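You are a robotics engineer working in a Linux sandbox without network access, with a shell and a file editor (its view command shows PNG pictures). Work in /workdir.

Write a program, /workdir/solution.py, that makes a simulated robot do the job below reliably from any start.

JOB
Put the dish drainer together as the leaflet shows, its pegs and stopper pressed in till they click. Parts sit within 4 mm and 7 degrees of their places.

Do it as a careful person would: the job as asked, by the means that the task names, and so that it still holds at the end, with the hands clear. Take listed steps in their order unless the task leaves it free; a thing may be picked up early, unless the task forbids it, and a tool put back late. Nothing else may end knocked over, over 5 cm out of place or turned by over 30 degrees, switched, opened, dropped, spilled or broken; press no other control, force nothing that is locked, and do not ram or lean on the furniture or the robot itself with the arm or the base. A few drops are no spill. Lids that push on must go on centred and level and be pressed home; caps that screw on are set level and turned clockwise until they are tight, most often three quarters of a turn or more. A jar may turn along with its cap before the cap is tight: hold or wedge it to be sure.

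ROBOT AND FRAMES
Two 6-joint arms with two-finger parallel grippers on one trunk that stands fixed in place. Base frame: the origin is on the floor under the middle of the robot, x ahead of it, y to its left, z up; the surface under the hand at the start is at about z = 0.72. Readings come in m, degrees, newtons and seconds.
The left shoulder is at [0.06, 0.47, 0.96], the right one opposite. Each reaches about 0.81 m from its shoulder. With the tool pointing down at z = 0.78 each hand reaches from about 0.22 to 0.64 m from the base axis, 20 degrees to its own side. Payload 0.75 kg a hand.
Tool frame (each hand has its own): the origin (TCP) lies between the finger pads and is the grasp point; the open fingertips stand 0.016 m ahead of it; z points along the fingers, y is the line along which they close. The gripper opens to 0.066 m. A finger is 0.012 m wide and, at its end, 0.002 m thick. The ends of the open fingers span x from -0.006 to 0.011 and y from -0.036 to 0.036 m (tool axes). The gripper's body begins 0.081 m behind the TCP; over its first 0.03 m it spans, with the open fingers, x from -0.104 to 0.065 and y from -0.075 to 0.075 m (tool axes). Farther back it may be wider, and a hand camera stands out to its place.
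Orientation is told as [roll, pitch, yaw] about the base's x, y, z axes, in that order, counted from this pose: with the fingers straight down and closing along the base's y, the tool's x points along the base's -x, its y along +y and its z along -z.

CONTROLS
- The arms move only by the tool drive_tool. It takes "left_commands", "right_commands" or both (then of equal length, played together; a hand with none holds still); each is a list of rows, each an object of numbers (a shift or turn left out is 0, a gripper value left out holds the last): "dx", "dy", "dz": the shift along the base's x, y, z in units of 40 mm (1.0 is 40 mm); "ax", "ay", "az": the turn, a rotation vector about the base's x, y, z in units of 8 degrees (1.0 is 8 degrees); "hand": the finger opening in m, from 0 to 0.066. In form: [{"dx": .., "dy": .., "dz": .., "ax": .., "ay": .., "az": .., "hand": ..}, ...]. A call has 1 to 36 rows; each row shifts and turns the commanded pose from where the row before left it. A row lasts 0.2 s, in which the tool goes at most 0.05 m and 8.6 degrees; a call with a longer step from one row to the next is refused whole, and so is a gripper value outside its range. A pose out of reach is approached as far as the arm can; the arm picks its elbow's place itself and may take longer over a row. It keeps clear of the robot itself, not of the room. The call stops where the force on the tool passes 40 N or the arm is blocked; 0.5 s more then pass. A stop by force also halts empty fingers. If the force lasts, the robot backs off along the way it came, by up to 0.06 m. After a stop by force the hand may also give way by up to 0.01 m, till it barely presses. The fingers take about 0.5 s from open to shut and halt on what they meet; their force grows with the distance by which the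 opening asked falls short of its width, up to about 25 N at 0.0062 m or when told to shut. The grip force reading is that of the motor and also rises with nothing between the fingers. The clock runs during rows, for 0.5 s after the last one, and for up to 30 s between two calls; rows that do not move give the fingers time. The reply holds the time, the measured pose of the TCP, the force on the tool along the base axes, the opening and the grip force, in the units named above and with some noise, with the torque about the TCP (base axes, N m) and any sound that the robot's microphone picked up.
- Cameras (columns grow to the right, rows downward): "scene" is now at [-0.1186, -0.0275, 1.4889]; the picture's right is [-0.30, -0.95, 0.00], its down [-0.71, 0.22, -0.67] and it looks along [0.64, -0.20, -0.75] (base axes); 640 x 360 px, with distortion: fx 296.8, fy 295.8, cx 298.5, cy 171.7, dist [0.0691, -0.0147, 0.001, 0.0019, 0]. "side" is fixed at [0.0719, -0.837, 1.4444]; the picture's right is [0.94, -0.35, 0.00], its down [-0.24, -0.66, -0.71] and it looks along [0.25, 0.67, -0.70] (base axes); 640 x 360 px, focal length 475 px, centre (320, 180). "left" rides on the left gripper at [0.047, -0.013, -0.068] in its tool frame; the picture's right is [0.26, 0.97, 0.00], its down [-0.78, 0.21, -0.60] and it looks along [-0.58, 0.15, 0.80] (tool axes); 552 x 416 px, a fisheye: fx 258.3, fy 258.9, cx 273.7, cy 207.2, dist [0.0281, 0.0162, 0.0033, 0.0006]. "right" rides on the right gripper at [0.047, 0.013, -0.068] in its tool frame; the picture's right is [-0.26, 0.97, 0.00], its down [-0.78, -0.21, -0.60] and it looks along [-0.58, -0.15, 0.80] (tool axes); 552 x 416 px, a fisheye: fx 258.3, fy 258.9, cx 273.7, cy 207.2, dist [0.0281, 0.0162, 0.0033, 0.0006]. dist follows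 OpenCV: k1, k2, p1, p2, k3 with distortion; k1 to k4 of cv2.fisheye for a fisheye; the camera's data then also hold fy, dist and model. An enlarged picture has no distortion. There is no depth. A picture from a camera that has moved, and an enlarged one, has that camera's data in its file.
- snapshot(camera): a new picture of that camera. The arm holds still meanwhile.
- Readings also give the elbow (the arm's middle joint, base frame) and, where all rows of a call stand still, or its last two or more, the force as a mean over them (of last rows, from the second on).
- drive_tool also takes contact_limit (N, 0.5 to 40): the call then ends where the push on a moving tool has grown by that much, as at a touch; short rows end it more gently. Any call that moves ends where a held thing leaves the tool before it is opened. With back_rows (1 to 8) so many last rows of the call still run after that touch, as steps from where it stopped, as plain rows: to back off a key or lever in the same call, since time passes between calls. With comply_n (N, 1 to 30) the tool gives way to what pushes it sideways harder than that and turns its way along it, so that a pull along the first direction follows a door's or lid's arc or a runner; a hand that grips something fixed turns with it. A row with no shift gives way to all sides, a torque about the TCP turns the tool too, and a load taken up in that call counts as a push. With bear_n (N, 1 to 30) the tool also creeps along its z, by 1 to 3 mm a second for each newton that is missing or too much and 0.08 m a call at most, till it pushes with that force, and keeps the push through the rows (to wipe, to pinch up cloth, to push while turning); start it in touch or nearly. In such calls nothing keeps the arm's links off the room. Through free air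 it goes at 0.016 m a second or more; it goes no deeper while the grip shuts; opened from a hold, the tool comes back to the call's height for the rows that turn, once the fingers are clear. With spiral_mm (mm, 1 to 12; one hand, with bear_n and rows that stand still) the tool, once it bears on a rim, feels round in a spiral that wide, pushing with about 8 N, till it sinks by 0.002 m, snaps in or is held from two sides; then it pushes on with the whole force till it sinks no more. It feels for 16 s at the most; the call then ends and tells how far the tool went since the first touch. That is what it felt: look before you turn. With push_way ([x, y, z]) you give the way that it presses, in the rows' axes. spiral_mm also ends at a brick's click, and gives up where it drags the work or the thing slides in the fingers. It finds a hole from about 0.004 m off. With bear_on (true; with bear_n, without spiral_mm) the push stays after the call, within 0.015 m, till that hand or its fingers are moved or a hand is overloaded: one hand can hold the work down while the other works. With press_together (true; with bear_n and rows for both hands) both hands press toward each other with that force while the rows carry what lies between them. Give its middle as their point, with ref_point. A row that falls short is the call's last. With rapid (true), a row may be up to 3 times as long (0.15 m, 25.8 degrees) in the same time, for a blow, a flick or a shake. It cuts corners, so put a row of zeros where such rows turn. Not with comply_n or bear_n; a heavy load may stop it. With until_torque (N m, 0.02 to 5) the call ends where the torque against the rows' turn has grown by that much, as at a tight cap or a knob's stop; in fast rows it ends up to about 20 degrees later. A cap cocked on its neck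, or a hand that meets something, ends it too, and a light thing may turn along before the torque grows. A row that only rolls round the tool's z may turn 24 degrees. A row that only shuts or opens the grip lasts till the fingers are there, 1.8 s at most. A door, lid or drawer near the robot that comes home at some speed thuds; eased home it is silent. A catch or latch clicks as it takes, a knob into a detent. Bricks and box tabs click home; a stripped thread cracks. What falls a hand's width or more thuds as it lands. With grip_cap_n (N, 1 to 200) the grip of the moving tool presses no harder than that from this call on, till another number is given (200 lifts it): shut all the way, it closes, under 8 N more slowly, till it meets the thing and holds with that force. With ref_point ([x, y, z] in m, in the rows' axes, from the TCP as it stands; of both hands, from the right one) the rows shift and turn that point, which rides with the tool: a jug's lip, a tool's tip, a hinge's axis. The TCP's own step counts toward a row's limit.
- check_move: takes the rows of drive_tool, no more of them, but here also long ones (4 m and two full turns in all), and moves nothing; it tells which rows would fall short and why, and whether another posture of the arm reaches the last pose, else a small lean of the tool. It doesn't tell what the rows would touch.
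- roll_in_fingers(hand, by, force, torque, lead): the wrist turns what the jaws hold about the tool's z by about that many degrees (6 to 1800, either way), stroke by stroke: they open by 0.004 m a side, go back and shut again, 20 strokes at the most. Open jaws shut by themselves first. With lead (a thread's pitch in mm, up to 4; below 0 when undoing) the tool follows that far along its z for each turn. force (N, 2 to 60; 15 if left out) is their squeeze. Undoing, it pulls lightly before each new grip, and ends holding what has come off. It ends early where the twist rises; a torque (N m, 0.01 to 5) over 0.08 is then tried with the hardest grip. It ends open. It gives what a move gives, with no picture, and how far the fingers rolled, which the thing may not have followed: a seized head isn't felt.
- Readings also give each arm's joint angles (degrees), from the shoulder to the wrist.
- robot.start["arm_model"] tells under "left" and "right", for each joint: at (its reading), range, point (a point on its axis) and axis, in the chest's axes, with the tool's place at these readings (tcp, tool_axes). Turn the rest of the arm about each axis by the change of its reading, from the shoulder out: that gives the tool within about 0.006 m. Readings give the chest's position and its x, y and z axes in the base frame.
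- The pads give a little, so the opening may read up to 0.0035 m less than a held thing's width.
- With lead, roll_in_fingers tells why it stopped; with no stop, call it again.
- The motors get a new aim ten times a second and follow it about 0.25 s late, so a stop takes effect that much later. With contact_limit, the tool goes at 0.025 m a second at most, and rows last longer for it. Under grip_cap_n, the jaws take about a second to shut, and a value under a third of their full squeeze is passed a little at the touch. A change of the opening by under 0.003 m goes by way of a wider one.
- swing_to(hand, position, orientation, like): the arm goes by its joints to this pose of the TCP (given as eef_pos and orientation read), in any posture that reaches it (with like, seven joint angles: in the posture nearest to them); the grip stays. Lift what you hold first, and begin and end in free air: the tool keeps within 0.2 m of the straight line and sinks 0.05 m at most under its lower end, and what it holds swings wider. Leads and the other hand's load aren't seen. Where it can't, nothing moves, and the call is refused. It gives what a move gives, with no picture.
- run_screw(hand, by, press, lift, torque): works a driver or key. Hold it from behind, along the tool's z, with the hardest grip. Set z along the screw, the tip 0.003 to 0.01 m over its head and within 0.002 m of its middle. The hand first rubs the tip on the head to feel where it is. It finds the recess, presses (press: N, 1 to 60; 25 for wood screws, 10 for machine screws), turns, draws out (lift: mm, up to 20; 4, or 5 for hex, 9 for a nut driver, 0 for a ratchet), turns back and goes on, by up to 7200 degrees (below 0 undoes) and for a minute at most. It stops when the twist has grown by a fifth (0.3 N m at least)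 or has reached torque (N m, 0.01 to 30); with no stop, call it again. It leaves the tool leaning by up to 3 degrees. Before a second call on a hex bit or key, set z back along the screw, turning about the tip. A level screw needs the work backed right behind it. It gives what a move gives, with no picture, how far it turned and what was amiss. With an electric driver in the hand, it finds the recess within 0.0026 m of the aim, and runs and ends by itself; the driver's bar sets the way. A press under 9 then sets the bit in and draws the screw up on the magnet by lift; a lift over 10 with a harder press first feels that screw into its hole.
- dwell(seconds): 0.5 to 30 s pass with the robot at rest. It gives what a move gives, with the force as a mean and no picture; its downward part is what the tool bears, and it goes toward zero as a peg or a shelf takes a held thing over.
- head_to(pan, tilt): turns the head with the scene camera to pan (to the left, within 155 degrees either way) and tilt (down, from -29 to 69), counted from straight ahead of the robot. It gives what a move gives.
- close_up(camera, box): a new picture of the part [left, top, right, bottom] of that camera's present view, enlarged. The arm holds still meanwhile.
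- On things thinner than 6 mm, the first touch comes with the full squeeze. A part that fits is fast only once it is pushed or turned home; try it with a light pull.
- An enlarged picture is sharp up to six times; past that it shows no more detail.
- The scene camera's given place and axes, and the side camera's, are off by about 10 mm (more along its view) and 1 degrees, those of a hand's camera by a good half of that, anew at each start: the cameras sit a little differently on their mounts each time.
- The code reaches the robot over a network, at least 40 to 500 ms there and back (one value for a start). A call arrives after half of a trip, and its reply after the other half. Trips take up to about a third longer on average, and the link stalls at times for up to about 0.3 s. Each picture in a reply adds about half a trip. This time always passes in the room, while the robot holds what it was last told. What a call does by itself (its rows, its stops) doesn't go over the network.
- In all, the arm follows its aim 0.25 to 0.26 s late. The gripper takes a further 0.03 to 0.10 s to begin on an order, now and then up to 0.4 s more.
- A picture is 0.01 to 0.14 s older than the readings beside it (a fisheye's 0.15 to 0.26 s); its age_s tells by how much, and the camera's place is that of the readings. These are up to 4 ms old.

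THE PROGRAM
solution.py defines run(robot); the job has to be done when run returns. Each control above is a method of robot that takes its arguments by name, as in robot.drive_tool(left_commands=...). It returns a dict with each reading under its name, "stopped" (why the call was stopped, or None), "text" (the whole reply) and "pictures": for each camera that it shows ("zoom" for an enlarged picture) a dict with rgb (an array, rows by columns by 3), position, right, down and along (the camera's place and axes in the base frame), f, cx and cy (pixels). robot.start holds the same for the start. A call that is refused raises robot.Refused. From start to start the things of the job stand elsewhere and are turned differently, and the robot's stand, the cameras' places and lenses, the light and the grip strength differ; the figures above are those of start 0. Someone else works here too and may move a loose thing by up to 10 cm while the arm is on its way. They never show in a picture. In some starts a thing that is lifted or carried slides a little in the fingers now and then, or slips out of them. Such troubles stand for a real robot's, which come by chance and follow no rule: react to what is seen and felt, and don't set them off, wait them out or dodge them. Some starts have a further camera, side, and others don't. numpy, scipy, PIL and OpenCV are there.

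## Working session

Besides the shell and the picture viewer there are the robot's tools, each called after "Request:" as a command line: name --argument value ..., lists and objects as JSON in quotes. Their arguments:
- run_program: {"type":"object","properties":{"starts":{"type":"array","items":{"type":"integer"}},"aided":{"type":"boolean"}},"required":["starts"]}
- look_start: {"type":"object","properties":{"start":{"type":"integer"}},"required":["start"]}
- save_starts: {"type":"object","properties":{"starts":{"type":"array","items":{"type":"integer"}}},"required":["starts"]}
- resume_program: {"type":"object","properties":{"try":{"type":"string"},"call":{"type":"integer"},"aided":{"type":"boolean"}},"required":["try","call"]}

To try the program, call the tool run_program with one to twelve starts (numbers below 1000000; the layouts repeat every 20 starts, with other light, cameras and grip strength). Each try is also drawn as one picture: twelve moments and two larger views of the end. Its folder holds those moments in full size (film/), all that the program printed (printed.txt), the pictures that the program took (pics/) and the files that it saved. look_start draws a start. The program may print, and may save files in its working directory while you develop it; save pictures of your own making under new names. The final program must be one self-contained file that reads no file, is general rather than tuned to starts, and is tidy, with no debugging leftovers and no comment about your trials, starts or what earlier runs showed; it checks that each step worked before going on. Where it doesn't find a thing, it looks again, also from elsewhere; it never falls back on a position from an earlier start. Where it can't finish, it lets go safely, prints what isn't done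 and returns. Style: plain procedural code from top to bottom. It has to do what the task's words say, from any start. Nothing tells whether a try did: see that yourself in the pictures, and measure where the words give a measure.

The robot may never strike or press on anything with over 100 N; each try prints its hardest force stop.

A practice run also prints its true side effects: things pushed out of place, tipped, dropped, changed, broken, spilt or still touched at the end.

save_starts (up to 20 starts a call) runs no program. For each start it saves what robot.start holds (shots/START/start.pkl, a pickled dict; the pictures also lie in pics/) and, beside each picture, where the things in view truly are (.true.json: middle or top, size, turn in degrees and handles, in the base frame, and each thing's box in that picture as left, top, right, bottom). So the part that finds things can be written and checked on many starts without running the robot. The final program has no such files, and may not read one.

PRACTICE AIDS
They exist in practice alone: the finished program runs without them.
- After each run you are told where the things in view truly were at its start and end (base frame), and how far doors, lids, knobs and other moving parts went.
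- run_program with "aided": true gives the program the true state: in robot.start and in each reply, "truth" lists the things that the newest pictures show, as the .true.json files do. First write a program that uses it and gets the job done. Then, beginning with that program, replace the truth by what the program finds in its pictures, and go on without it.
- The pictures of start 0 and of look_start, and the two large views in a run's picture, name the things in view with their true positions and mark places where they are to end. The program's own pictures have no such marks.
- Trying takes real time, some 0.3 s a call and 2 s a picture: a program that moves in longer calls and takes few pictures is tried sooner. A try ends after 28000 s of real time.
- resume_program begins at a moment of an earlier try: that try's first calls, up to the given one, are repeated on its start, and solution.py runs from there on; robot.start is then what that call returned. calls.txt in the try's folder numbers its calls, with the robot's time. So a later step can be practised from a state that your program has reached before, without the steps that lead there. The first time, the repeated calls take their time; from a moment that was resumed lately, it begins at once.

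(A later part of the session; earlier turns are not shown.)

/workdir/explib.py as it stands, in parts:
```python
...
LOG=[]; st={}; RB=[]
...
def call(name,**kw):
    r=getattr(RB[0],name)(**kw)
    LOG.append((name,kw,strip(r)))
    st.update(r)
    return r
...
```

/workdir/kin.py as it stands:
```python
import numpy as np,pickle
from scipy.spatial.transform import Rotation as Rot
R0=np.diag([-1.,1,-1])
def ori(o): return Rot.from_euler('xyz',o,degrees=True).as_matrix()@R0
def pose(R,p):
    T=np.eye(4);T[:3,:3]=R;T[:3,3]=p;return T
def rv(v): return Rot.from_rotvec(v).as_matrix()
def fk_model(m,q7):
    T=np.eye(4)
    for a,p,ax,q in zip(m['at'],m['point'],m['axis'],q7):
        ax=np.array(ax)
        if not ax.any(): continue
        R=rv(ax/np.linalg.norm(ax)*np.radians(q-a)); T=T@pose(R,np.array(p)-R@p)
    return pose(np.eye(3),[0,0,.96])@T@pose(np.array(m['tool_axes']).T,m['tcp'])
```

```bash
cd /workdir; cat >> kin.py <<'E'
SH={'left':np.array([.06,.47,.96]),'right':np.array([.06,-.47,.96])}
def Rz(a):c,s=np.cos(a),np.sin(a);return np.array([[c,-s,0],[s,c,0],[0,0,1.]])
def Ry(a):c,s=np.cos(a),np.sin(a);return np.array([[c,0,s],[0,1.,0],[-s,0,c]])
def Rx(a):c,s=np.cos(a),np.sin(a);return np.array([[1.,0,0],[0,c,-s],[0,s,c]])
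LU=np.hypot(.0595,.3);AU=np.arctan2(.0595,.3)
def chain(h,q):
    R=Rz(q[0]);p=SH[h];P=[p,p];A=[R[:,2],R[:,1]]
    R=R@Ry(q[1]);p=p+R@[.0595,0,.3];P+=[p];A+=[R[:,1]]
    R=R@Ry(q[2]);p=p+R@[0,0,.3];P+=[p];A+=[R[:,2]]
    R=R@Rz(q[3]);P+=[p];A+=[R[:,1]]
    R=R@Ry(q[4]);P+=[p];A+=[R[:,2]]
    R=R@Rz(q[5])
    return pose(R,p+R[:,2]*.1998),np.array(P),np.array(A)
def fk(h,q): return chain(h,q)[0]
def jac(h,q):
    T,P,A=chain(h,q); return np.vstack([np.cross(A,T[:3,3]-P).T,A.T])
def ik(h,T,near=None):
    w=T[:3,3]-T[:3,2]*.1998-SH[h];d=np.linalg.norm(w)
    c=(d*d-LU*LU-.09)/(2*LU*.3)
    if abs(c)>1: return None
    b=np.arccos(c);q1=np.arctan2(w[1],w[0])
    q2=np.arctan2(np.hypot(w[0],w[1]),w[2])-np.arctan2(.3*np.sin(b),LU+.3*c)-AU
    q3=b+AU
    M=(Rz(q1)@Ry(q2+q3)).T@T[:3,:3]
    return np.array([q1,q2,q3,np.arctan2(M[1,2],M[0,2]),np.arccos(np.clip(M[2,2],-1,1)),np.arctan2(M[2,1],-M[2,0])])
def qread(h,r):
    q=np.radians(np.delete(r[h+'_joint angles'],2))
    return q*([-1,1,1,-1,1,-1] if h=='left' else 1)
def tread(h,r): return pose(ori(r[h+'_orientation']),r[h+'_eef_pos'])
E
cat > an1.py <<'E'
from kin import *
import sys,glob
np.set_printoptions(precision=2,suppress=True,linewidth=200)
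d=glob.glob('runs/%03d_*'%int(sys.argv[1]))[0]
L=pickle.load(open(d+'/log.pkl','rb'))
s=pickle.load(open('shots/%d/start.pkl'%int(d.split('start')[1]),'rb'))
h='right'
p=np.array(s['right_eef_pos']);R=ori(s['right_orientation']);q0=qread(h,s)
for k,(n,kw,r) in enumerate(L):
    if 'right_commands' in kw:
        for row in kw['right_commands']:
            p=p+.04*np.array([row.get(k,0) for k in('dx','dy','dz')]);R=rv(np.radians(8)*np.array([row.get(k,0) for k in('ax','ay','az')]))@R
        q=ik(h,tread(h,r));qc=ik(h,pose(R,p))
        tau=jac(h,q).T@np.r_[r[h+'_contact_force'],r[h+'_torque']]
        print(k,'move',np.degrees(q-q0),'cmd-q',np.degrees(qc-q),'tau',-tau);q0=q
E
python3 an1.py 4
```

```text
1 move [-42.35 -29.45  40.58   0.32 -11.19 -42.51] cmd-q [ 0.17 -0.64  1.   -0.31 -1.1   0.33] tau [-0.3   0.29  3.1  -0.21  1.52  0.01]
9 move [ 52.72  55.44 -55.86   9.02  10.    51.93] cmd-q [-0.07  1.99 -3.12  0.41  1.41  0.11] tau [-0.12 -0.99 -3.48  0.35 -2.34  0.04]
12 move [ -7.03   0.3   14.6   -8.78 -23.5   -6.42] cmd-q [-0.01 -0.71 -0.76 -0.14  0.17  0.25] tau [-0.21  0.72  3.25 -0.16  2.    0.01]
15 move [  4.51  -8.72  24.97  -0.96 -17.46   5.63] cmd-q [ 0.16 -1.05 -0.57  0.08 -0.08 -0.1 ] tau [ 0.47 -0.37  2.56  0.11  1.63 -0.01]
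19 move [ -5.78  21.31 -42.9    0.53  19.34  -6.91] cmd-q [-0.08  1.87 -3.38  0.13  1.67  0.09] tau [ 0.19 -1.   -3.63  0.08 -2.63  0.01]
22 move [  5.91 -13.15  24.23  -0.04  -7.4    6.61] cmd-q [ 0.09 -1.55 -0.3   0.05  0.15 -0.01] tau [ 0.24 -0.11  3.13  0.03  2.14 -0.03]
23 move [ 0.06 -0.12  0.29 -0.09 -0.1   0.  ] cmd-q [-0.06 -1.31 -0.81  0.14  0.35 -0.09] tau [ 0.19 -0.26  2.12  0.01  1.52 -0.02]
24 move [ 0.   -0.02 -0.01 -0.    0.03  0.  ] cmd-q [-0.14 -1.17 -1.03  0.14  0.43 -0.18] tau [ 0.06 -1.05  1.57 -0.07  1.42 -0.02]
25 move [-0.02 -0.05  0.04  0.08 -0.06 -0.06] cmd-q [-0.2  -0.99 -1.3   0.05  0.6  -0.19] tau [-0.06 -1.09  0.93 -0.12  1.06 -0.06]
26 move [ 0.    0.04 -0.09 -0.    0.05  0.  ] cmd-q [-0.28 -0.91 -1.44  0.05  0.64 -0.28] tau [-0.09 -1.18 -0.41 -0.15  0.15 -0.06]
27 move [-0.07 -0.06  0.01 -0.08 -0.03 -0.03] cmd-q [-0.29 -0.73 -1.67  0.14  0.78 -0.33] tau [-0.49 -1.92 -1.7  -0.26 -0.4  -0.06]
28 move [-0.16 -0.05 -0.02  0.08  0.   -0.1 ] cmd-q [-0.21 -0.55 -1.88  0.05  0.88 -0.31] tau [-0.1  -1.75 -1.91 -0.09 -0.54 -0.03]
29 move [ 0.01 -0.04 -0.02 -0.08 -0.01  0.05] cmd-q [-0.14 -0.64 -1.63  0.13  0.79 -0.28] tau [ 0.09 -1.18 -0.68 -0.06  0.03 -0.05]
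30 move [ 0.03  0.01 -0.07  0.    0.06  0.03] cmd-q [-0.09 -0.78 -1.33  0.13  0.63 -0.23] tau [ 0.15 -0.99  1.09  0.03  1.02 -0.03]
31 move [ 0.   -0.01 -0.   -0.    0.01  0.  ] cmd-q [-0.01 -0.89 -1.1   0.13  0.51 -0.14] tau [ 0.16 -0.11  2.05  0.01  1.38  0.  ]
32 move [ 0.01 -0.07  0.18  0.   -0.11  0.01] cmd-q [ 0.06 -0.94 -1.06  0.13  0.52 -0.08] tau [ 0.14 -0.11  2.99  0.02  2.03 -0.04]
33 move [ 0.05  0.03 -0.03 -0.    0.   -0.05] cmd-q [ 0.09 -1.1  -0.8   0.13  0.41  0.05] tau [ 0.13 -0.07  2.67 -0.01  1.77 -0.04]
34 move [ 0.02 -0.02  0.15 -0.    0.01  0.02] cmd-q [ 0.15 -1.2  -0.72  0.14  0.3   0.11] tau [-0.15  0.77  3.62 -0.1   2.14 -0.02]
35 move [ 0.06 -0.02  0.02  0.    0.    0.06] cmd-q [ 0.18 -1.06 -0.96  0.14  0.39  0.14] tau [ 0.36 -0.26  2.54  0.09  1.85 -0.02]
36 move [ 0.11  0.03 -0.    0.   -0.02  0.11] cmd-q [ 0.15 -0.97 -1.16  0.13  0.51  0.12] tau [ 0.67 -0.86  0.9   0.21  0.97 -0.02]
37 move [ 0.1  -0.12  0.09  0.01 -0.11  0.1 ] cmd-q [ 0.14 -0.73 -1.47  0.12  0.71  0.11] tau [-0.04 -1.67 -0.75 -0.03  0.23  0.  ]
38 move [ 0.01  0.   -0.07  0.    0.07  0.01] cmd-q [ 0.22 -0.62 -1.6   0.12  0.74  0.18] tau [ 0.47 -1.79 -2.04  0.17 -0.65  0.02]
39 move [ 0.19 -0.01 -0.08 -0.07  0.01  0.23] cmd-q [ 0.11 -0.5  -1.74  0.2   0.82  0.04] tau [ 0.16 -2.02 -2.55 -0.   -0.87 -0.02]
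40 move [-0.02 -0.01 -0.1   0.08  0.04 -0.06] cmd-q [ 0.22 -0.37 -1.86  0.11  0.88  0.19] tau [ 0.12 -1.87 -2.42  0.02 -0.85 -0.02]
41 move [ 0.04 -0.01 -0.04 -0.08 -0.02  0.08] cmd-q [ 0.09 -0.47 -1.6   0.19  0.8   0.02] tau [ 0.21 -2.1  -2.52  0.07 -0.84  0.03]
42 move [-0.03 -0.04  0.02  0.08 -0.05 -0.07] cmd-q [ 0.04 -0.55 -1.41  0.11  0.76  0.01] tau [-0.04 -0.26  1.58 -0.01  1.15  0.02]
43 move [ 0.   -0.01 -0.   -0.    0.01  0.  ] cmd-q [-0.05 -0.66 -1.2   0.11  0.65 -0.08] tau [-0.18 -0.05  1.82 -0.1   1.24  0.02]
44 move [-0.03 -0.02  0.04 -0.   -0.02 -0.03] cmd-q [-0.1  -0.75 -1.03  0.11  0.58 -0.14] tau [-0.55  0.43  3.25 -0.31  2.02 -0.06]
45 move [ 0.01 -0.01  0.01 -0.08  0.06  0.05] cmd-q [-0.21 -0.86 -0.83  0.19  0.42 -0.28] tau [-0.35  0.83  3.44 -0.2   1.99 -0.06]
46 move [-0.12 -0.03  0.26 -0.01 -0.09 -0.12] cmd-q [-0.17 -0.94 -0.88  0.2   0.41 -0.25] tau [-0.17  0.51  3.15 -0.15  1.91 -0.05]
47 move [-0.02 -0.02  0.04 -0.   -0.02 -0.02] cmd-q [-0.15 -1.02 -0.97  0.2   0.57 -0.23] tau [ 0.1   0.28  2.65 -0.04  1.74 -0.07]
48 move [-0.   -0.03  0.04 -0.   -0.01 -0.  ] cmd-q [-0.15 -1.08 -1.05  0.2   0.72 -0.23] tau [-0.33 -0.59  2.31 -0.12  1.93  0.03]
49 move [-0.01 -0.02  0.02 -0.    0.   -0.01] cmd-q [-0.14 -1.16 -1.11  0.2   0.86 -0.22] tau [-0.24 -0.48  2.3  -0.18  2.   -0.05]
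50 move [-0.02 -0.08  0.11  0.08  0.05 -0.06] cmd-q [-0.12 -1.17 -1.27  0.12  0.95 -0.15] tau [-0.19 -0.96  1.85 -0.13  1.86 -0.03]
51 move [ 0.03 -0.02 -0.02 -0.09  0.25  0.07] cmd-q [-0.15 -1.24 -1.3   0.21  0.84 -0.22] tau [-0.39 -1.23  0.98 -0.2   1.35 -0.05]
52 move [-0.02 -0.18  0.01  0.    0.03 -0.02] cmd-q [-0.13 -1.16 -1.36  0.21  0.96 -0.21] tau [ 0.13 -0.96  1.85  0.02  1.87 -0.02]
53 move [-0.01 -0.03  0.01 -0.    0.02 -0.01] cmd-q [-0.12 -1.03 -1.32  0.21  0.8  -0.2 ] tau [ 0.2  -0.45  1.97  0.03  1.62 -0.05]
54 move [ 0.   -0.02 -0.01  0.    0.03 -0.  ] cmd-q [-0.12 -0.92 -1.27  0.21  0.63 -0.2 ] tau [ 0.11 -1.1   0.61 -0.    0.9  -0.01]
55 move [ 0.   -0.03 -0.06  0.    0.09  0.  ] cmd-q [-0.12 -0.79 -1.16  0.21  0.4  -0.2 ] tau [ 0.2  -0.68  0.72  0.01  0.74 -0.06]
56 move [-0.02 -0.05  0.04  0.08 -0.06 -0.06] cmd-q [-0.1  -0.65 -1.16  0.12  0.32 -0.14] tau [-0.06 -1.11  0.37 -0.06  0.57 -0.03]
57 move [ 0.02 -0.03  0.03 -0.07 -0.21  0.06] cmd-q [-0.12 -0.52 -1.14  0.2   0.39 -0.2 ] tau [ 0.01 -0.34  0.85 -0.01  0.56  0.  ]
58 move [ 0.01  0.06 -0.08  0.   -0.11  0.01] cmd-q [-0.13 -0.48 -1.01  0.19  0.37 -0.21] tau [0.15 0.25 2.16 0.06 1.27 0.  ]
59 move [ 0.05 -7.85 -7.05  0.01 14.9   0.04] cmd-q [-0.13 -1.65 -1.2   0.22  0.45 -0.35] tau [-0.   -2.52 -1.61 -0.04  0.08  0.01]
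60 move [-51.19 -25.    31.04   2.79  -7.44 -52.66] cmd-q [ 0.7  -0.41 -0.57 -0.6  -0.25  0.98] tau [-0.17 -2.02 -2.38  0.06 -0.31  0.04]
61 move [  1.35   9.92  -0.04  -2.54 -11.35   2.5 ] cmd-q [ 1.06  1.44 -0.37 -0.94 -0.65  1.59] tau [ 0.57  1.04  0.89  0.17 -0.05 -0.04]
64 move [ -2.16 -17.13  26.94  -0.03  -7.19  -2.26] cmd-q [ 0.91 -0.08  0.34 -1.22 -0.9   1.83] tau [-0.15  0.24  2.84 -0.13  1.48 -0.01]
65 move [ -0.24  16.92   3.86  -0.09 -23.33  -0.3 ] cmd-q [ 0.78  1.94 -0.31 -2.3  -0.74  3.17] tau [-0.46  1.41  1.69 -0.12  0.41  0.02]
68 move [ -3.54  -6.87  14.52  59.34 -21.1  -62.44] cmd-q [ -9.08   5.01  15.15 100.59  35.42 250.56] tau [-0.25  0.52  3.33 -0.08  0.36  0.02]
71 move [-0.19 -0.11  0.26  4.7  -0.44 -4.4 ] cmd-q [ -8.9    5.11  14.89  95.88  35.86 254.96] tau [-0.28  0.78  3.29 -0.04  0.51  0.05]
```

```bash
cd /workdir; cat kin.py explib.py > solution.py; cat >> solution.py <<'E'
CMD={}
def rows_to(h,qs):
    rows=[]
    for q in qs:
        T=fk(h,q);C=CMD[h]
        v=np.r_[(T[:3,3]-C[:3,3])/.04,Rot.from_matrix(T[:3,:3]@C[:3,:3].T).as_rotvec(degrees=True)/8]
        rows.append(dict(zip(('dx','dy','dz','ax','ay','az'),map(float,v))));CMD[h]=T
    return rows
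def main():
    rng=np.random.default_rng(0)
    Q={}
    for h,sg in (('left',1),('right',-1)):
        r=call('swing_to',hand=h,position=[.40,sg*.4,.98],orientation=[0,0,0]); print(r['text'])
        CMD[h]=pose(R0,[.40,sg*.4,.98]);Q[h]=ik(h,CMD[h])
    def jmove(tg,n=None,extra=0):
        n=n or int(max(np.abs(tg[h]-Q[h]).max() for h in Q)/np.radians(3))+1
        kw={h+'_commands':rows_to(h,[Q[h]+(tg[h]-Q[h])*(i+1)/n for i in range(n)])+[{}]*extra for h in Q}
        Q.update(tg);call('drive_tool',**kw)
    for (x,y,z,t) in ((.35,.45,.95,0),(.5,.3,.97,0),(.6,.4,.95,-20),(.70,.5,.85,-35),(.3,.3,.97,15)):
        c={h:ik(h,pose(ori([0,t,0]),[x,sg*y+(.07 if y==.3 else 0)*sg,z])) for h,sg in (('left',1),('right',-1))}
        jmove(c)
        call('dwell',seconds=2)
        for i in range(36):
            a=[3,1.5,.7][i%3]
            jmove({h:(c[h] if a>2 else Q[h])+np.radians(rng.uniform(-a,a,6)) for h in Q},extra=(0,0,0,2)[i%4])
        call('dwell',seconds=5)
E
```

```text
(no output)
```

Request:
run_program --starts '[12]'

```text
start 12: the program ran to its end; ended at 239 s after 197 calls; force stops 0; side effects: none; picture: runs/005_start12/film.png
truly, at the start (base frame, m): bamboo rail middle [0.383, 0.138, 0.742], turned -99.0 degrees; bamboo rail middle [0.396, -0.268, 0.742], turned 78.0 degrees; plate hoop middle [0.502, 0.3, 0.779], turned -90.0 degrees; plate hoop middle [0.54, 0.3, 0.779], turned -90.0 degrees; plate hoop middle [0.578, 0.3, 0.779], turned -90.0 degrees; plate hoop middle [0.616, 0.3, 0.779], turned -90.0 degrees; plate hoop middle [0.654, 0.3, 0.779], turned -90.0 degrees; plate hoop middle [0.692, 0.3, 0.779], turned -90.0 degrees; cutlery cup middle [0.768, -0.284, 0.767], turned 43.0 degrees; cup divider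 middle [0.535, -0.225, 0.786], turned -90.0 degrees; glass peg middle [0.67, -0.325, 0.792], turned -90.0 degrees; glass peg middle [0.61, -0.325, 0.792], turned -90.0 degrees; glass peg middle [0.55, -0.325, 0.792], turned -90.0 degrees; drain stopper middle [0.695, -0.391, 0.736], turned 105.0 degrees
truly, at the end (base frame, m): bamboo rail middle [0.383, 0.138, 0.742], turned -99.0 degrees; bamboo rail middle [0.396, -0.268, 0.742], turned 78.0 degrees; plate hoop middle [0.502, 0.3, 0.779], turned -90.0 degrees; plate hoop middle [0.54, 0.3, 0.779], turned -90.0 degrees; plate hoop middle [0.578, 0.3, 0.779], turned -90.0 degrees; plate hoop middle [0.616, 0.3, 0.779], turned -90.0 degrees; plate hoop middle [0.654, 0.3, 0.779], turned -90.0 degrees; plate hoop middle [0.692, 0.3, 0.779], turned -90.0 degrees; cutlery cup middle [0.768, -0.284, 0.767], turned 43.0 degrees; cup divider middle [0.535, -0.225, 0.786], turned -90.0 degrees; glass peg middle [0.67, -0.325, 0.792], turned -90.0 degrees; glass peg middle [0.61, -0.325, 0.792], turned -90.0 degrees; glass peg middle [0.55, -0.325, 0.792], turned -90.0 degrees; drain stopper middle [0.695, -0.391, 0.736], turned 105.0 degrees
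truly, parts that move: brown mailer right inner wall turns from 90 (shut) to 0 (open) degrees: 0 at the start, 0 to 0 on the way, 0 at the end
clock: 1.9
left_eef_pos: [0.4, 0.4015, 0.9699]
left_orientation: [0.3, 1.9, -0.2]
left_contact_force: [9.8, -1.2, 1.6]
left_torque: [0.13, 0.25, -0.03]
left_gripper_width: 0.0662
left_finger_force: 0.1
left_joint angles: [11.3, 1.5, 0.0, 105.7, 0.1, 74.8, 11.1]
left_elbow: [0.1272, 0.4571, 1.2553]
right_eef_pos: [0.4196, -0.7632, 0.9847]
right_orientation: [0.4, 0.6, -0.1]
right_contact_force: [-0.1, 0.1, -0.1]
right_torque: [0.0, 0.08, -0.02]
right_gripper_width: 0.066
right_finger_force: 0.0
right_joint angles: [-39.2, 22.2, 0.0, 73.8, -0.1, 84.9, -39.1]
right_elbow: [0.19, -0.5779, 1.2148]
chest position: [-0.0, -0.0, 0.9598]
chest axes: [[1.0, 0.0, 0.0], [0.0, 1.0, 0.0], [0.0, 0.0, 1.0]]
head pan, tilt: [10.5, 55.2]
clock: 3.8
left_eef_pos: [0.3998, 0.4011, 0.9697]
left_orientation: [0.3, 1.8, -0.2]
left_contact_force: [7.6, -0.5, 0.7]
left_torque: [0.07, 0.24, -0.02]
left_gripper_width: 0.0662
left_finger_force: 0.1
left_joint angles: [11.4, 1.4, 0.0, 105.8, 0.1, 74.7, 11.2]
left_elbow: [0.1272, 0.4571, 1.2553]
right_eef_pos: [0.4011, -0.4018, 0.9691]
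right_orientation: [-0.5, 1.9, 0.1]
right_contact_force: [10.6, 1.3, 1.3]
right_torque: [-0.08, 0.26, 0.01]
right_gripper_width: 0.066
right_finger_force: 0.0
right_joint angles: [11.4, 1.7, 0.0, 105.7, -0.1, 74.6, 11.3]
right_elbow: [0.1265, -0.458, 1.2586]
chest position: [-0.0, -0.0, 0.9598]
chest axes: [[1.0, 0.0, 0.0], [0.0, 1.0, 0.0], [0.0, 0.0, 1.0]]
head pan, tilt: [10.5, 55.2]
```

```bash
cd /workdir; cat > an2.py <<'E'
from kin import *
import sys,glob
np.set_printoptions(precision=2,suppress=True,linewidth=200)
def load(n):
    d=glob.glob('runs/%03d_*'%n)[0]
    L=pickle.load(open(d+'/log.pkl','rb'))
    out={}
    for h in ('left','right'):
        D=[];C=None
        for k,(n,kw,r) in enumerate(L):
            if n=='swing_to' and kw['hand']==h: C=pose(ori(kw['orientation']),kw['position'])
            if C is None: continue
            for row in kw.get(h+'_commands',[]):
                C=pose(rv(np.radians(8)*np.array([row.get(k,0) for k in('ax','ay','az')]))@C[:3,:3],C[:3,3]+.04*np.array([row.get(k,0) for k in('dx','dy','dz')]))
            D.append((n,len(kw.get(h+'_commands',[])),r['clock'],np.degrees(ik(h,C)),np.degrees(ik(h,tread(h,r))),np.degrees(qread(h,r)),r))
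        out[h]=D
    return out
if __name__=='__main__':
    D=load(5)['right']
    for i,(n,k,t,qc,q,qr,r) in enumerate(D[:82]):
        if i: print(i,n[:3],k,'dcmd',qc-D[i-1][3],'dq',q-D[i-1][4],'e',qc-q)
E
python3 an2.py
```

```text
1 dri 6 dcmd [-7.69 -8.35 15.48  0.   -7.13 -7.69] dq [-7.09 -8.7  15.41 -0.07 -7.06 -7.04] e [-0.34 -1.6   0.25  0.2  -0.27 -0.32]
2 dwe 0 dcmd [0. 0. 0. 0. 0. 0.] dq [-0.18 -0.23  0.25 -0.01 -0.02 -0.17] e [-0.17 -1.37  0.    0.2  -0.25 -0.14]
3 dri 1 dcmd [ 0.64  1.38  0.26  2.61  1.9  -2.98] dq [ 0.39 -0.01  0.02  2.36  1.61 -2.76] e [ 0.08  0.02  0.24  0.45  0.03 -0.37]
4 dri 1 dcmd [-0.6  -0.23 -1.42 -1.13  0.51  0.44] dq [-0.06  0.05 -0.43 -0.74  0.39  0.42] e [-0.46 -0.27 -0.75  0.07  0.16 -0.35]
5 dri 1 dcmd [ 0.26 -0.16 -0.51  0.31  0.04 -0.27] dq [-0.07  0.04 -0.56 -0.02  0.12 -0.06] e [-0.13 -0.46 -0.7   0.4   0.07 -0.55]
6 dri 4 dcmd [ 0.26 -1.96  1.01  0.55 -4.08  3.55] dq [ 0.33 -0.66  0.06  0.64 -3.74  3.29] e [-0.2  -1.76  0.25  0.31 -0.27 -0.29]
7 dri 1 dcmd [-0.49 -1.05 -0.15  0.89 -0.81 -1.34] dq [-0.3  -1.12  0.05  0.96 -0.76 -1.24] e [-0.38 -1.69  0.06  0.24 -0.31 -0.4 ]
8 dri 1 dcmd [-0.42  0.62 -0.19 -0.55  0.18  0.6 ] dq [-0.54 -0.07  0.04 -0.33 -0.05 -0.01] e [-0.26 -1.01 -0.17  0.01 -0.08  0.2 ]
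9 dri 2 dcmd [ 3.04  1.16  2.53 -2.69  2.44  1.72] dq [ 2.76 -0.04  2.35 -2.66  2.08  2.28] e [ 0.02  0.19  0.01 -0.02  0.28 -0.36]
10 dri 3 dcmd [ 1.28  1.4  -1.46  1.09  1.44  1.37] dq [ 1.3   1.4  -0.42  0.85  1.14  0.78] e [ 0.    0.19 -1.03  0.22  0.59  0.24]
11 dri 1 dcmd [ 0.42  0.59 -0.33  0.05 -0.08  0.6 ] dq [ 0.51  0.73 -0.45  0.04  0.31  0.99] e [-0.09  0.05 -0.91  0.23  0.2  -0.15]
12 dri 3 dcmd [-2.85 -1.68  2.81 -3.73  0.51 -6.29] dq [-2.47 -0.14  1.82 -3.44  0.67 -5.74] e [-0.47 -1.49  0.08 -0.06  0.04 -0.71]
13 dri 1 dcmd [ 1.16 -0.82 -1.13 -0.64  0.26  0.16] dq [ 0.33 -1.14  0.04 -0.31  0.17 -0.76] e [ 0.36 -1.16 -1.09 -0.38  0.12  0.21]
14 dri 3 dcmd [ 0.64 -0.18  0.07  0.13  0.49 -0.5 ] dq [ 0.86 -0.29 -0.05 -0.25  0.53 -0.38] e [ 0.15 -1.06 -0.96 -0.01  0.08  0.1 ]
15 dri 3 dcmd [-6.3   0.12 -4.05  4.02 -4.15  4.15] dq [-6.37 -0.12 -3.73  3.99 -3.84  3.4 ] e [ 0.23 -0.82 -1.28  0.03 -0.22  0.85]
16 dri 1 dcmd [-0.03  1.43  0.83 -0.57 -0.69  1.09] dq [-0.13  0.02 -0.08 -0.24 -0.64  1.26] e [ 0.32  0.59 -0.37 -0.31 -0.27  0.68]
17 dri 1 dcmd [0.53 0.44 0.24 0.64 0.6  0.35] dq [0.52 0.63 0.03 0.18 0.12 0.45] e [ 0.34  0.39 -0.16  0.16  0.2   0.57]
18 dri 4 dcmd [ 1.81  1.4   1.83 -0.51 -0.38 -2.5 ] dq [ 2.02  1.23  1.98 -0.31 -0.15 -1.64] e [ 0.13  0.57 -0.31 -0.04 -0.03 -0.28]
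19 dri 1 dcmd [ 1.43  0.27 -0.54 -0.94  0.52 -0.91] dq [ 1.26  0.63 -0.02 -0.95  0.35 -0.95] e [ 0.3   0.21 -0.83 -0.03  0.14 -0.24]
20 dri 1 dcmd [-0.45 -0.16 -0.61  0.32 -0.58 -0.15] dq [ 0.18  0.09 -0.43 -0.04 -0.36  0.11] e [-0.33 -0.04 -1.01  0.33 -0.08 -0.5 ]
21 dri 2 dcmd [-2.91 -5.15  3.    0.96  1.87 -1.11] dq [-2.94 -3.4   1.6   1.07  1.65 -1.17] e [-0.31 -1.79  0.39  0.22  0.14 -0.44]
22 dri 3 dcmd [-1.22  0.24 -0.91  0.92 -0.03  1.47] dq [-1.36 -0.11  0.1   1.11  0.03  0.81] e [-0.17 -1.44 -0.63  0.03  0.07  0.21]
23 dri 1 dcmd [ 0.22  0.58 -0.61  0.47 -0.17 -0.24] dq [ 0.02 -0.09 -0.52  0.18  0.08  0.15] e [ 0.03 -0.78 -0.72  0.32 -0.18 -0.18]
24 dri 2 dcmd [ 4.81  3.5   1.1  -3.26  2.   -0.85] dq [ 4.56  2.27  0.16 -2.65  1.81 -0.85] e [ 0.28  0.45  0.22 -0.29  0.01 -0.19]
25 dri 1 dcmd [ 0.73  1.06 -1.08  0.61  0.96  1.45] dq [ 0.89  1.24 -0.22  0.35  1.29  0.94] e [ 0.12  0.27 -0.64 -0.03 -0.31  0.31]
26 dri 3 dcmd [ 0.58 -0.03  0.51  0.28 -0.29  0.37] dq [ 0.65  0.04 -0.02  0.08 -0.22  0.72] e [ 0.05  0.19 -0.11  0.17 -0.39 -0.03]
27 dri 2 dcmd [-3.02 -2.24 -3.49  2.78 -1.35  1.77] dq [-2.72 -0.52 -2.49  2.56 -1.54  1.68] e [-0.24 -1.53 -1.1   0.38 -0.2   0.07]
28 dri 1 dcmd [ 0.1   0.94  1.49 -0.45 -0.99 -0.32] dq [-0.12 -0.03  0.52  0.04 -1.19 -0.18] e [-0.02 -0.56 -0.13 -0.1   0.01 -0.08]
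29 dri 1 dcmd [-0.43  0.51  0.09 -0.02  0.56 -0.58] dq [-0.17 -0.02  0.14  0.01  0.21 -0.57] e [-0.29 -0.03 -0.18 -0.13  0.36 -0.09]
30 dri 4 dcmd [ 3.46 -3.77  0.76 -4.99 -2.7   1.26] dq [ 2.76 -1.88  0.16 -4.86 -1.88  0.89] e [ 0.41 -1.92  0.41 -0.26 -0.46  0.28]
31 dri 1 dcmd [ 0.65  0.44  0.33 -1.28 -0.76  0.22] dq [ 0.74 -0.11  0.61 -1.38 -0.99  0.27] e [ 0.32 -1.38  0.14 -0.16 -0.23  0.23]
32 dri 1 dcmd [-0.51 -0.26  0.3   0.56 -0.22 -0.37] dq [-0.15  0.04 -0.04  0.35  0.06 -0.3 ] e [-0.04 -1.68  0.48  0.05 -0.51  0.17]
33 dri 1 dcmd [-2.32 -0.22  2.14  1.22  2.71 -2.79] dq [-2.31 -0.08  1.71  1.11  2.4  -2.48] e [-0.05 -1.82  0.91  0.17 -0.2  -0.14]
34 dri 3 dcmd [ 0.06 -0.22 -1.38 -0.92  1.34 -1.01] dq [-0.11 -0.4  -0.02 -0.76  1.01 -0.87] e [ 0.12 -1.64 -0.45  0.01  0.13 -0.28]
35 dri 1 dcmd [ 0.47  0.36  0.27  0.58  0.45 -0.45] dq [-0.01  0.07 -0.1   0.52  0.56 -1.03] e [ 0.6  -1.35 -0.09  0.06  0.02  0.29]
36 dri 2 dcmd [-3.44 -1.26 -2.81  5.64 -2.91  4.08] dq [-2.73 -0.75 -2.15  5.6  -2.75  4.12] e [-0.12 -1.86 -0.74  0.11 -0.14  0.25]
37 dri 1 dcmd [ 1.45  1.01  0.83  1.17  0.39 -0.43] dq [ 1.23 -0.   -0.05  1.17  0.01  0.16] e [ 0.1  -0.85  0.15  0.1   0.24 -0.34]
38 dri 3 dcmd [ 0.24  0.36 -0.55  0.17 -0.12  0.16] dq [ 0.41  0.04 -0.01  0.13  0.07 -0.14] e [-0.06 -0.52 -0.38  0.15  0.05 -0.04]
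39 dwe 0 dcmd [0. 0. 0. 0. 0. 0.] dq [ 0.08  0.03 -0.01 -0.   -0.02  0.08] e [-0.14 -0.55 -0.37  0.15  0.07 -0.12]
40 dri 14 dcmd [  9.6   29.65 -39.75  -4.28  13.6    7.15] dq [  9.24  29.11 -39.38  -4.06  13.73   6.89] e [ 0.22 -0.   -0.74 -0.08 -0.06  0.14]
41 dwe 0 dcmd [0. 0. 0. 0. 0. 0.] dq [ 0.08  0.12 -0.28 -0.12  0.09 -0.  ] e [ 0.14 -0.12 -0.46  0.04 -0.15  0.14]
42 dri 1 dcmd [-1.63  1.17  1.17 -1.83  2.83  1.03] dq [-1.24  0.99  0.64 -1.58  2.55  0.93] e [-0.24  0.06  0.08 -0.21  0.13  0.24]
43 dri 1 dcmd [ 0.63  1.03  0.53 -0.39  0.23  0.19] dq [ 0.32  0.67  1.12 -0.41  0.18  0.43] e [ 0.08  0.42 -0.51 -0.19  0.18 -0.  ]
44 dri 1 dcmd [-0.42  0.19  0.4   0.15 -0.43 -0.54] dq [-0.04  0.27  0.45  0.05 -0.52  0.06] e [-0.31  0.35 -0.56 -0.09  0.26 -0.6 ]
45 dri 4 dcmd [-1.18 -0.76 -0.18  1.46 -3.86 -2.02] dq [-1.44  0.12  0.05  1.42 -3.37 -2.74] e [-0.05 -0.53 -0.79 -0.05 -0.23  0.12]
46 dri 1 dcmd [ 0.17 -0.34  0.37  0.28 -0.48 -0.59] dq [ 0.03  0.07 -0.12 -0.01 -0.47 -0.16] e [ 0.09 -0.94 -0.3   0.24 -0.24 -0.31]
47 dri 1 dcmd [-0.1   0.48 -0.59  0.53  0.62 -0.33] dq [ 0.07 -0.03 -0.08  0.47 -0.08 -0.33] e [-0.07 -0.43 -0.81  0.3   0.46 -0.32]
48 dri 2 dcmd [ 3.14 -1.69  0.28  0.72 -0.41  4.87] dq [ 2.87  0.03 -0.13  0.69  0.18  4.22] e [ 0.2  -2.15 -0.4   0.33 -0.13  0.33]
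49 dri 3 dcmd [-1.07 -1.46 -0.2   0.79  0.34 -0.53] dq [-0.84 -1.16  0.01  0.97  0.06 -0.21] e [-0.03 -2.45 -0.61  0.15  0.15  0.02]
50 dri 1 dcmd [-0.49 -0.42 -0.09  0.02 -0.43  0.39] dq [-0.24 -0.23 -0.16  0.01 -0.03  0.46] e [-0.28 -2.64 -0.55  0.16 -0.25 -0.05]
51 dri 2 dcmd [-0.38  3.17 -1.29  0.68  1.28 -3.03] dq [-0.53  0.73 -0.98  0.64  0.78 -2.83] e [-0.13 -0.2  -0.86  0.2   0.25 -0.26]
52 dri 1 dcmd [ 0.52  0.2   0.39  1.19 -0.99 -1.05] dq [ 0.29  0.27 -0.16  1.09 -0.71 -0.94] e [ 0.1  -0.26 -0.31  0.3  -0.02 -0.37]
53 dri 3 dcmd [-0.18 -0.04 -0.4  -0.2  -0.39 -0.31] dq [-0.01  0.05 -0.16  0.15 -0.11 -0.45] e [-0.06 -0.35 -0.55 -0.05 -0.31 -0.23]
54 dri 2 dcmd [-1.52 -1.06  1.02 -1.61  2.22 -0.3 ] dq [-1.24 -0.03  0.47 -1.54  1.41 -0.41] e [-0.34 -1.38  0.   -0.12  0.5  -0.11]
55 dri 1 dcmd [ 0.77 -0.04  0.63 -0.55  1.17 -0.7 ] dq [ 0.21 -0.07  0.75 -0.64  1.17 -0.68] e [ 0.22 -1.36 -0.13 -0.03  0.51 -0.14]
56 dri 1 dcmd [-0.54  0.24 -0.69 -0.44 -0.11 -0.17] dq [-0.05  0.08 -0.13 -0.39  0.32 -0.19] e [-0.27 -1.19 -0.69 -0.09  0.08 -0.12]
57 dri 4 dcmd [ 0.13  0.81 -0.34 -1.2  -3.77  4.07] dq [-0.14 -0.03 -0.27 -1.18 -3.41  3.7 ] e [-0.   -0.35 -0.76 -0.11 -0.28  0.26]
58 dri 1 dcmd [-0.68  1.31 -1.42 -0.95 -0.77  0.7 ] dq [-0.36  1.4  -1.76 -0.92 -0.43  0.95] e [-0.32 -0.44 -0.42 -0.13 -0.62  0.  ]
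59 dri 1 dcmd [ 0.43 -0.07  0.53  0.14  0.41 -0.44] dq [ 0.06  0.08 -0.13 -0.03 -0.05 -0.04] e [ 0.05 -0.6   0.24  0.04 -0.17 -0.4 ]
60 dri 2 dcmd [ 4.5  -0.4  -2.66 -1.72  1.3  -1.84] dq [ 4.12  0.04 -1.22 -1.4   0.59 -2.1 ] e [ 0.43 -1.05 -1.2  -0.28  0.54 -0.14]
61 dri 3 dcmd [-0.36 -0.77 -0.62 -0.24  1.39 -0.12] dq [-0.07  0.06 -1.2  -0.56  1.84 -0.55] e [ 0.14 -1.88 -0.62  0.05  0.08  0.29]
62 dri 1 dcmd [ 0.11  0.41 -0.24 -0.36  0.32 -0.03] dq [-0.01  0.   -0.06  0.    0.06 -0.02] e [ 0.27 -1.46 -0.79 -0.31  0.34  0.27]
63 dri 2 dcmd [-3.94 -3.62  3.12  5.65  0.44 -0.6 ] dq [-3.42 -2.51  1.95  4.91  0.69 -0.18] e [-0.25 -2.58  0.38  0.43  0.1  -0.15]
64 dri 1 dcmd [ 0.65 -0.3  -0.   -0.9   1.29 -0.9 ] dq [ 0.22 -0.52  0.38 -0.4   0.85 -0.81] e [ 0.19 -2.37 -0.01 -0.07  0.53 -0.24]
65 dri 3 dcmd [ 0.64  0.3   0.58  0.62  0.42 -0.53] dq [ 0.72 -0.04  0.24  0.32  1.07 -0.51] e [ 0.11 -2.02  0.33  0.23 -0.12 -0.27]
66 dri 2 dcmd [ 2.91 -0.56 -0.19 -2.46 -0.87  2.57] dq [ 2.68 -0.16  0.32 -1.99 -0.79  2.05] e [ 0.35 -2.42 -0.18 -0.24 -0.2   0.26]
67 dri 1 dcmd [-0.95  0.85 -0.68  0.2   0.44 -0.9 ] dq [-0.31 -0.06 -0.16 -0.13  0.14 -0.19] e [-0.3  -1.51 -0.71  0.09  0.1  -0.45]
68 dri 1 dcmd [-0.35  0.38  0.36  0.48 -0.51  0.35] dq [-0.31 -0.05 -0.    0.23 -0.3  -0.14] e [-0.34 -1.08 -0.34  0.35 -0.11  0.04]
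69 dri 4 dcmd [ 2.13  3.49 -1.04  1.83 -4.13  3.24] dq [ 1.76  3.1  -1.43  2.08 -3.75  3.25] e [ 0.03 -0.69  0.04  0.1  -0.49  0.03]
70 dri 1 dcmd [ 0.28 -0.88  0.33 -1.46 -1.16 -1.02] dq [ 0.17 -0.05  0.09 -1.1  -1.39 -0.72] e [ 0.14 -1.52  0.29 -0.25 -0.27 -0.27]
71 dri 1 dcmd [ 0.62 -0.21 -0.1  -0.28  0.67 -0.19] dq [ 0.75  0.02  0.12 -0.69  0.45 -0.09] e [ 0.01 -1.75  0.07  0.15 -0.06 -0.36]
72 dri 2 dcmd [-4.21  1.54  3.18  0.58  1.12 -0.14] dq [-3.91  0.1   3.22  0.41  0.7  -0.32] e [-0.29 -0.31  0.03  0.32  0.37 -0.19]
73 dri 3 dcmd [-0.96 -0.09  1.48 -1.45 -0.39 -0.5 ] dq [-1.11 -0.05  1.71 -0.95 -0.11 -0.82] e [-0.14 -0.34 -0.21 -0.18  0.09  0.14]
74 dri 1 dcmd [-0.35  0.45  0.2  -0.4  -0.52 -0.52] dq [-0.26  0.26  0.05 -0.39 -0.54 -0.16] e [-0.22 -0.16 -0.06 -0.19  0.11 -0.22]
75 dri 3 dcmd [-0.25 -1.7  -6.74  1.51  0.89  1.49] dq [-0.28  0.16 -5.86  1.16  0.81  1.09] e [-0.19 -2.02 -0.93  0.16  0.19  0.18]
76 dri 1 dcmd [ 1.22  0.76 -0.01  1.03 -1.49  0.5 ] dq [ 0.96 -0.   -0.18  0.76 -1.26  0.78] e [ 0.07 -1.25 -0.76  0.43 -0.04 -0.1 ]
77 dri 3 dcmd [ 0.18 -0.35 -0.41  0.18 -0.   -0.44] dq [ 0.1   0.08 -0.66  0.63  0.11 -0.44] e [ 0.15 -1.68 -0.51 -0.02 -0.15 -0.1 ]
78 dwe 0 dcmd [0. 0. 0. 0. 0. 0.] dq [ 0.02 -0.13 -0.11  0.02 -0.07  0.01] e [ 0.13 -1.55 -0.4  -0.04 -0.08 -0.11]
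79 dri 7 dcmd [ -3.85   4.33  -0.5   -5.01 -18.96  -4.69] dq [ -3.46   2.99  -0.32  -4.89 -18.43  -4.6 ] e [-0.26 -0.2  -0.59 -0.16 -0.6  -0.2 ]
80 dwe 0 dcmd [0. 0. 0. 0. 0. 0.] dq [-0.11  0.18 -0.11  0.04 -0.07 -0.12] e [-0.15 -0.38 -0.47 -0.19 -0.53 -0.08]
81 dri 1 dcmd [ 2.    1.58 -1.54 -2.85  0.95 -0.53] dq [ 1.71  1.15 -0.39 -2.88  0.01 -0.22] e [ 0.14  0.06 -1.63 -0.17  0.4  -0.39]
```

```bash
cd /workdir; cat > vis0.py <<'E'
import numpy as np,cv2,json,glob
from kin import *
def loadpic(run,n):
    d=glob.glob('/workdir/runs/%03d_*'%run)[0]
    f=glob.glob(d+'/pics/%03d_*.png'%n)[0]
    c=json.load(open(f[:-4]+'.json'));c['rgb']=cv2.imread(f)[:,:,::-1].copy()
    return c
def campose(c):
    R=np.array([c['right'],c['down'],c['along']],float).T
    u,_,v=np.linalg.svd(R);return pose(u@v,c['position'])
def inv(T): return pose(T[:3,:3].T,-T[:3,:3].T@T[:3,3])
def app(T,P): return np.asarray(P)@T[:3,:3].T+T[:3,3]
def proj(c,Pc):
    x,y,z=Pc[...,0],Pc[...,1],Pc[...,2]
    if c.get('model')=='fisheye':
        r=np.hypot(x,y)+1e-12;t=np.arctan2(r,z);k=c['dist'];t2=t*t
        s=t*(1+t2*(k[0]+t2*(k[1]+t2*(k[2]+t2*k[3]))))/r;a,b=x*s,y*s
    else:
        z=np.maximum(z,1e-3);a,b=x/z,y/z
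        if 'dist' in c:
            k1,k2,p1,p2,k3=c['dist'];r=a*a+b*b;s=1+r*(k1+r*(k2+r*k3))
            a,b=a*s+2*p1*a*b+p2*(r+2*a*a),b*s+p1*(r+2*b*b)+2*p2*a*b
    return np.stack([c['f']*a+c['cx'],c.get('fy',c['f'])*b+c['cy']],-1)
E
python3 -c "
from vis0 import *
X,Y=np.mgrid[.125:-.125:751j,.175:-.175:1051j]
P=np.stack([X+.435,Y-.08,X*0+.742],-1)
acc=np.zeros(X.shape+(3,),np.uint8)
for n in (6,7,8,9,10):
    c=loadpic(4,n);uv=proj(c,app(inv(campose(c)),P)).astype(np.float32)
    im=cv2.remap(c['rgb'],uv[...,0],uv[...,1],cv2.INTER_CUBIC);m=(uv[...,0]>2)&(uv[...,0]<637)&(uv[...,1]>2)&(uv[...,1]<355)
    acc[m]=im[m]
    print({k:v for k,v in c.items() if k!='rgb'})
cv2.imwrite('pics/a.png',acc[:,:,::-1])
for n in (13,14,16,17,19,20,22,25):
    c=loadpic(4,n);print(n,{k:v for k,v in c.items() if k in('f','cx','cy','along','age_s')})
"
```

```text
{'position': [-0.121, -0.0121, 1.4814], 'right': [-0.1396, -0.9902, 0.0], 'down': [-0.7902, 0.1114, -0.6026], 'along': [0.5967, -0.0842, -0.798], 'f': 1063.1, 'cx': 314.7, 'cy': 149.5, 'age_s': 0.031}
{'position': [-0.121, -0.0121, 1.4814], 'right': [-0.1396, -0.9902, 0.0], 'down': [-0.7902, 0.1114, -0.6026], 'along': [0.5967, -0.0842, -0.798], 'f': 1928.9, 'cx': 505.0, 'cy': 239.2, 'age_s': 0.041}
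{'position': [-0.121, -0.0121, 1.4814], 'right': [-0.1396, -0.9902, 0.0], 'down': [-0.7902, 0.1114, -0.6026], 'along': [0.5967, -0.0842, -0.798], 'f': 1928.9, 'cx': 180.7, 'cy': 239.2, 'age_s': 0.024}
{'position': [-0.121, -0.0121, 1.4814], 'right': [-0.1396, -0.9902, 0.0], 'down': [-0.7902, 0.1114, -0.6026], 'along': [0.5967, -0.0842, -0.798], 'f': 1934.7, 'cx': 505.3, 'cy': -21.6, 'age_s': 0.044}
{'position': [-0.121, -0.0121, 1.4814], 'right': [-0.1396, -0.9902, 0.0], 'down': [-0.7902, 0.1114, -0.6026], 'along': [0.5967, -0.0842, -0.798], 'f': 1934.7, 'cx': 180.2, 'cy': -21.6, 'age_s': 0.031}
13 {'along': [0.368, -0.1635, -0.9153], 'f': 258.3, 'cx': 273.7, 'cy': 207.2, 'age_s': 0.186}
14 {'along': [0.3681, -0.1633, -0.9153], 'f': 225.6, 'cx': 270.9, 'cy': 367.2, 'age_s': 0.183}
16 {'along': [0.5571, -0.1594, -0.815], 'f': 258.3, 'cx': 273.7, 'cy': 207.2, 'age_s': 0.173}
17 {'along': [0.5573, -0.1595, -0.8149], 'f': 336.3, 'cx': 270.4, 'cy': 453.8, 'age_s': 0.189}
19 {'along': [0.5749, -0.1626, -0.8019], 'f': 258.3, 'cx': 273.7, 'cy': 207.2, 'age_s': 0.183}
20 {'along': [0.575, -0.1625, -0.8018], 'f': 600.9, 'cx': 268.8, 'cy': 501.2, 'age_s': 0.189}
22 {'along': [0.575, -0.1624, -0.8018], 'f': 321.0, 'cx': 216.3, 'cy': 164.4, 'age_s': 0.176}
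25 {'along': [0.5965, -0.1322, -0.7916], 'f': 600.9, 'cx': 268.8, 'cy': 501.2, 'age_s': 0.183}
```

View /workdir/pics/a.png

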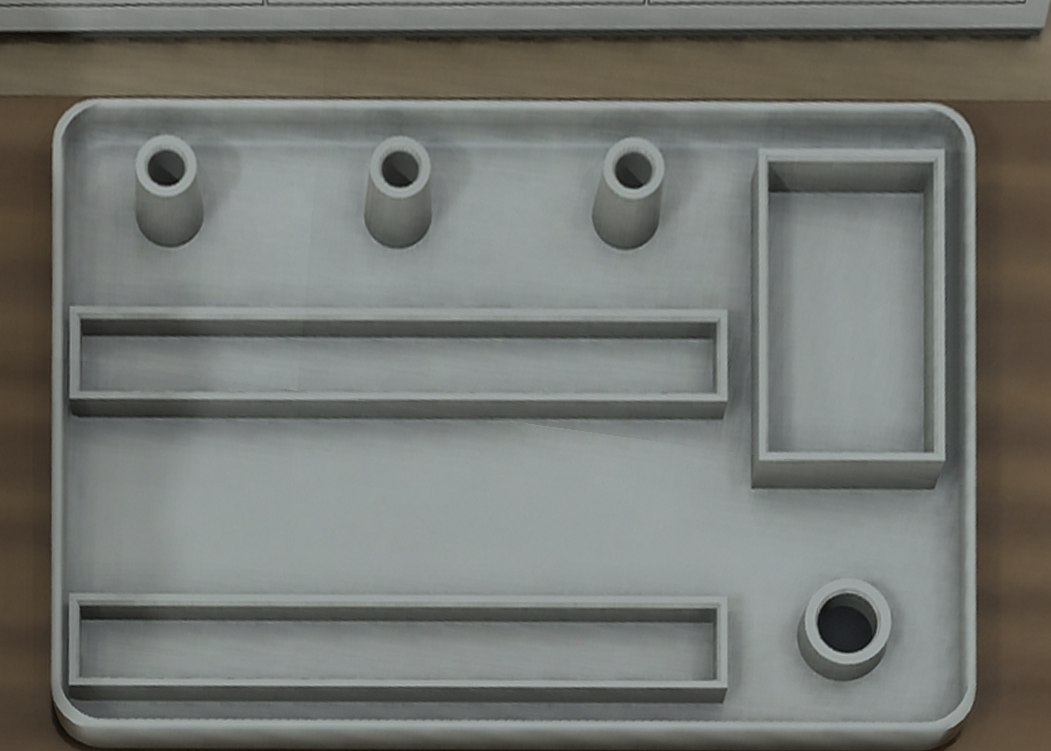

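```bash
cd /workdir; cat > explib2.py <<'E'
CMD={};Q={}
def rows_to(h,qs):
    rows=[]
    for q in qs:
        T=fk(h,q);C=CMD[h]
        v=np.r_[(T[:3,3]-C[:3,3])/.04,Rot.from_matrix(T[:3,:3]@C[:3,:3].T).as_rotvec(degrees=True)/8]
        rows.append(dict(zip(('dx','dy','dz','ax','ay','az'),map(float,v))));CMD[h]=T
    return rows
def ik2(h,T):
    q=ik(h,T)
    if q is None: return None
    if abs(q[3])>np.pi/2:
        q[3]-=np.pi*np.sign(q[3]);q[4]*=-1;q[5]-=np.pi*np.sign(q[5])
    return q
def jmove(tg,n=None,extra=0,hand=None):
    if n is None:
        n=1
        for h in tg:
            while True:
                Ts=[fk(h,Q[h]+(tg[h]-Q[h])*i/n) for i in range(n+1)]
                if max(max(np.linalg.norm(a[:3,3]-b[:3,3])/.04,Rot.from_matrix(a[:3,:3]@b[:3,:3].T).magnitude()/.13) for a,b in zip(Ts,Ts[1:]))<1 and np.abs(tg[h]-Q[h]).max()/n<.14: break
                n+=1
    kw={h+'_commands':rows_to(h,[Q[h]+(tg[h]-Q[h])*(i+1)/n for i in range(n)])+[{} for _ in range(extra)] for h in tg}
    if hand is not None:
        for v in kw.values(): v[0]['hand']=hand
    Q.update(tg)
    for i in range(0,n+extra,36): r=call('drive_tool',**{k:v[i:i+36] for k,v in kw.items()})
    for h in tg:
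        e=np.degrees(qread(h,r)-Q[h])
        if np.abs(e).max()>4 or r['stopped']: print(len(LOG),'OFF',h,np.degrees(Q[h]).round(),e.round(1),r['stopped'])
    return r
def park():
    for h,sg in (('left',1),('right',-1)):
        r=call('swing_to',hand=h,position=[.33,sg*.6,1.05],orientation=[0,0,0])
        CMD[h]=pose(R0,[.33,sg*.6,1.05]);Q[h]=ik(h,CMD[h])
def aim(h,p,az,tilt,spin):
    return pose(Rz(az)@Ry(-tilt)@Rz(spin)@R0,p)
def zoomat(cam,P,half):
    c=PIC[cam];T=campose(c);u=proj(c,app(inv(T),P));H,W=c['rgb'].shape[:2]
    hw=half*c['f']/np.linalg.norm(P-T[:3,3]);hh=hw*H/W
    u=np.clip(u,[hw,hh],[W-hw,H-hh])
    return call('close_up',camera=cam,box=[int(u[0]-hw),int(u[1]-hh),int(u[0]+hw),int(u[1]+hh)])
PIC={}
def snap(cam):
    PIC[cam]=call('snapshot',camera=cam)['pictures'][cam]
E
sed -n '/^def campose/,$p' vis0.py > viscore.py
cat kin.py explib.py viscore.py explib2.py > solution.py; cat >> solution.py <<'E'
def main():
    rng=np.random.default_rng(int(st['right_eef_pos'][0]*1e4))
    B=np.array([t['centre'] for t in st['truth'] if t['name']=='drainer base'][0])
    park()
    call('head_to',pan=-3,tilt=50);snap('scene')
    zoomat('scene',B,.22)
    for y in (.28,0,-.3):
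        for x in (-.16,.03): zoomat('scene',B+[x,y,.02],.2)
    zoomat('scene',B+[.2,0,.12],.3)
    P={h:Q[h] for h in Q}
    for h,sg in (('right',-1),('left',1)):
        k=0
        while k<12:
            p=B+[rng.uniform(-.14,-.01),rng.uniform(-.14,.14),rng.uniform(.13,.22)]
            d=p-SH[h];T=aim(h,p,np.arctan2(d[1],d[0])+rng.uniform(-.9,.9),rng.uniform(-.1,.9),rng.uniform(-.5,.5))
            q=ik2(h,T)
            if q is None or q[2]<.6 or abs(q[4])<.2: continue
            E=app(T,[.047,0,-.068]);a=T[:3,:3]@[-.4,0,.92];hit=E+a*(B[2]-E[2])/a[2]
            if abs(hit[0]-B[0])>.11 or abs(hit[1]-B[1])>.15: continue
            k+=1;jmove({h:q},extra=1)
            snap(h);call('close_up',camera=h,box=[126,20,426,260])
            if k in (4,9):
                for i in range(5):
                    jmove({h:q+np.radians(rng.choice([-1,1],6)*[1,1.5,1.5,2,2,2])},n=4,extra=1);call('close_up',camera=h,box=[126,20,426,260])
        jmove({h:P[h]})
    h='right'
    for w in (.066,.04,.02,.0):
        call('drive_tool',right_commands=[{'hand':w}]*3,left_commands=[{'hand':w}]*3);snap('right');snap('left')
        call('close_up',camera='right',box=[126,80,426,330]);call('close_up',camera='left',box=[126,80,426,330])
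    for sp in (0,np.pi/2,np.pi*.95):
        T=aim(h,[.3,-.12,1.08],0,-.55,0);T[:3,:3]=T[:3,:3]@Rz(sp)
        q=ik(h,T);jmove({h:q},hand=.066);zoomat('scene',app(T,[0,0,-.09]),.25)
E
```

```text
(no output)
```

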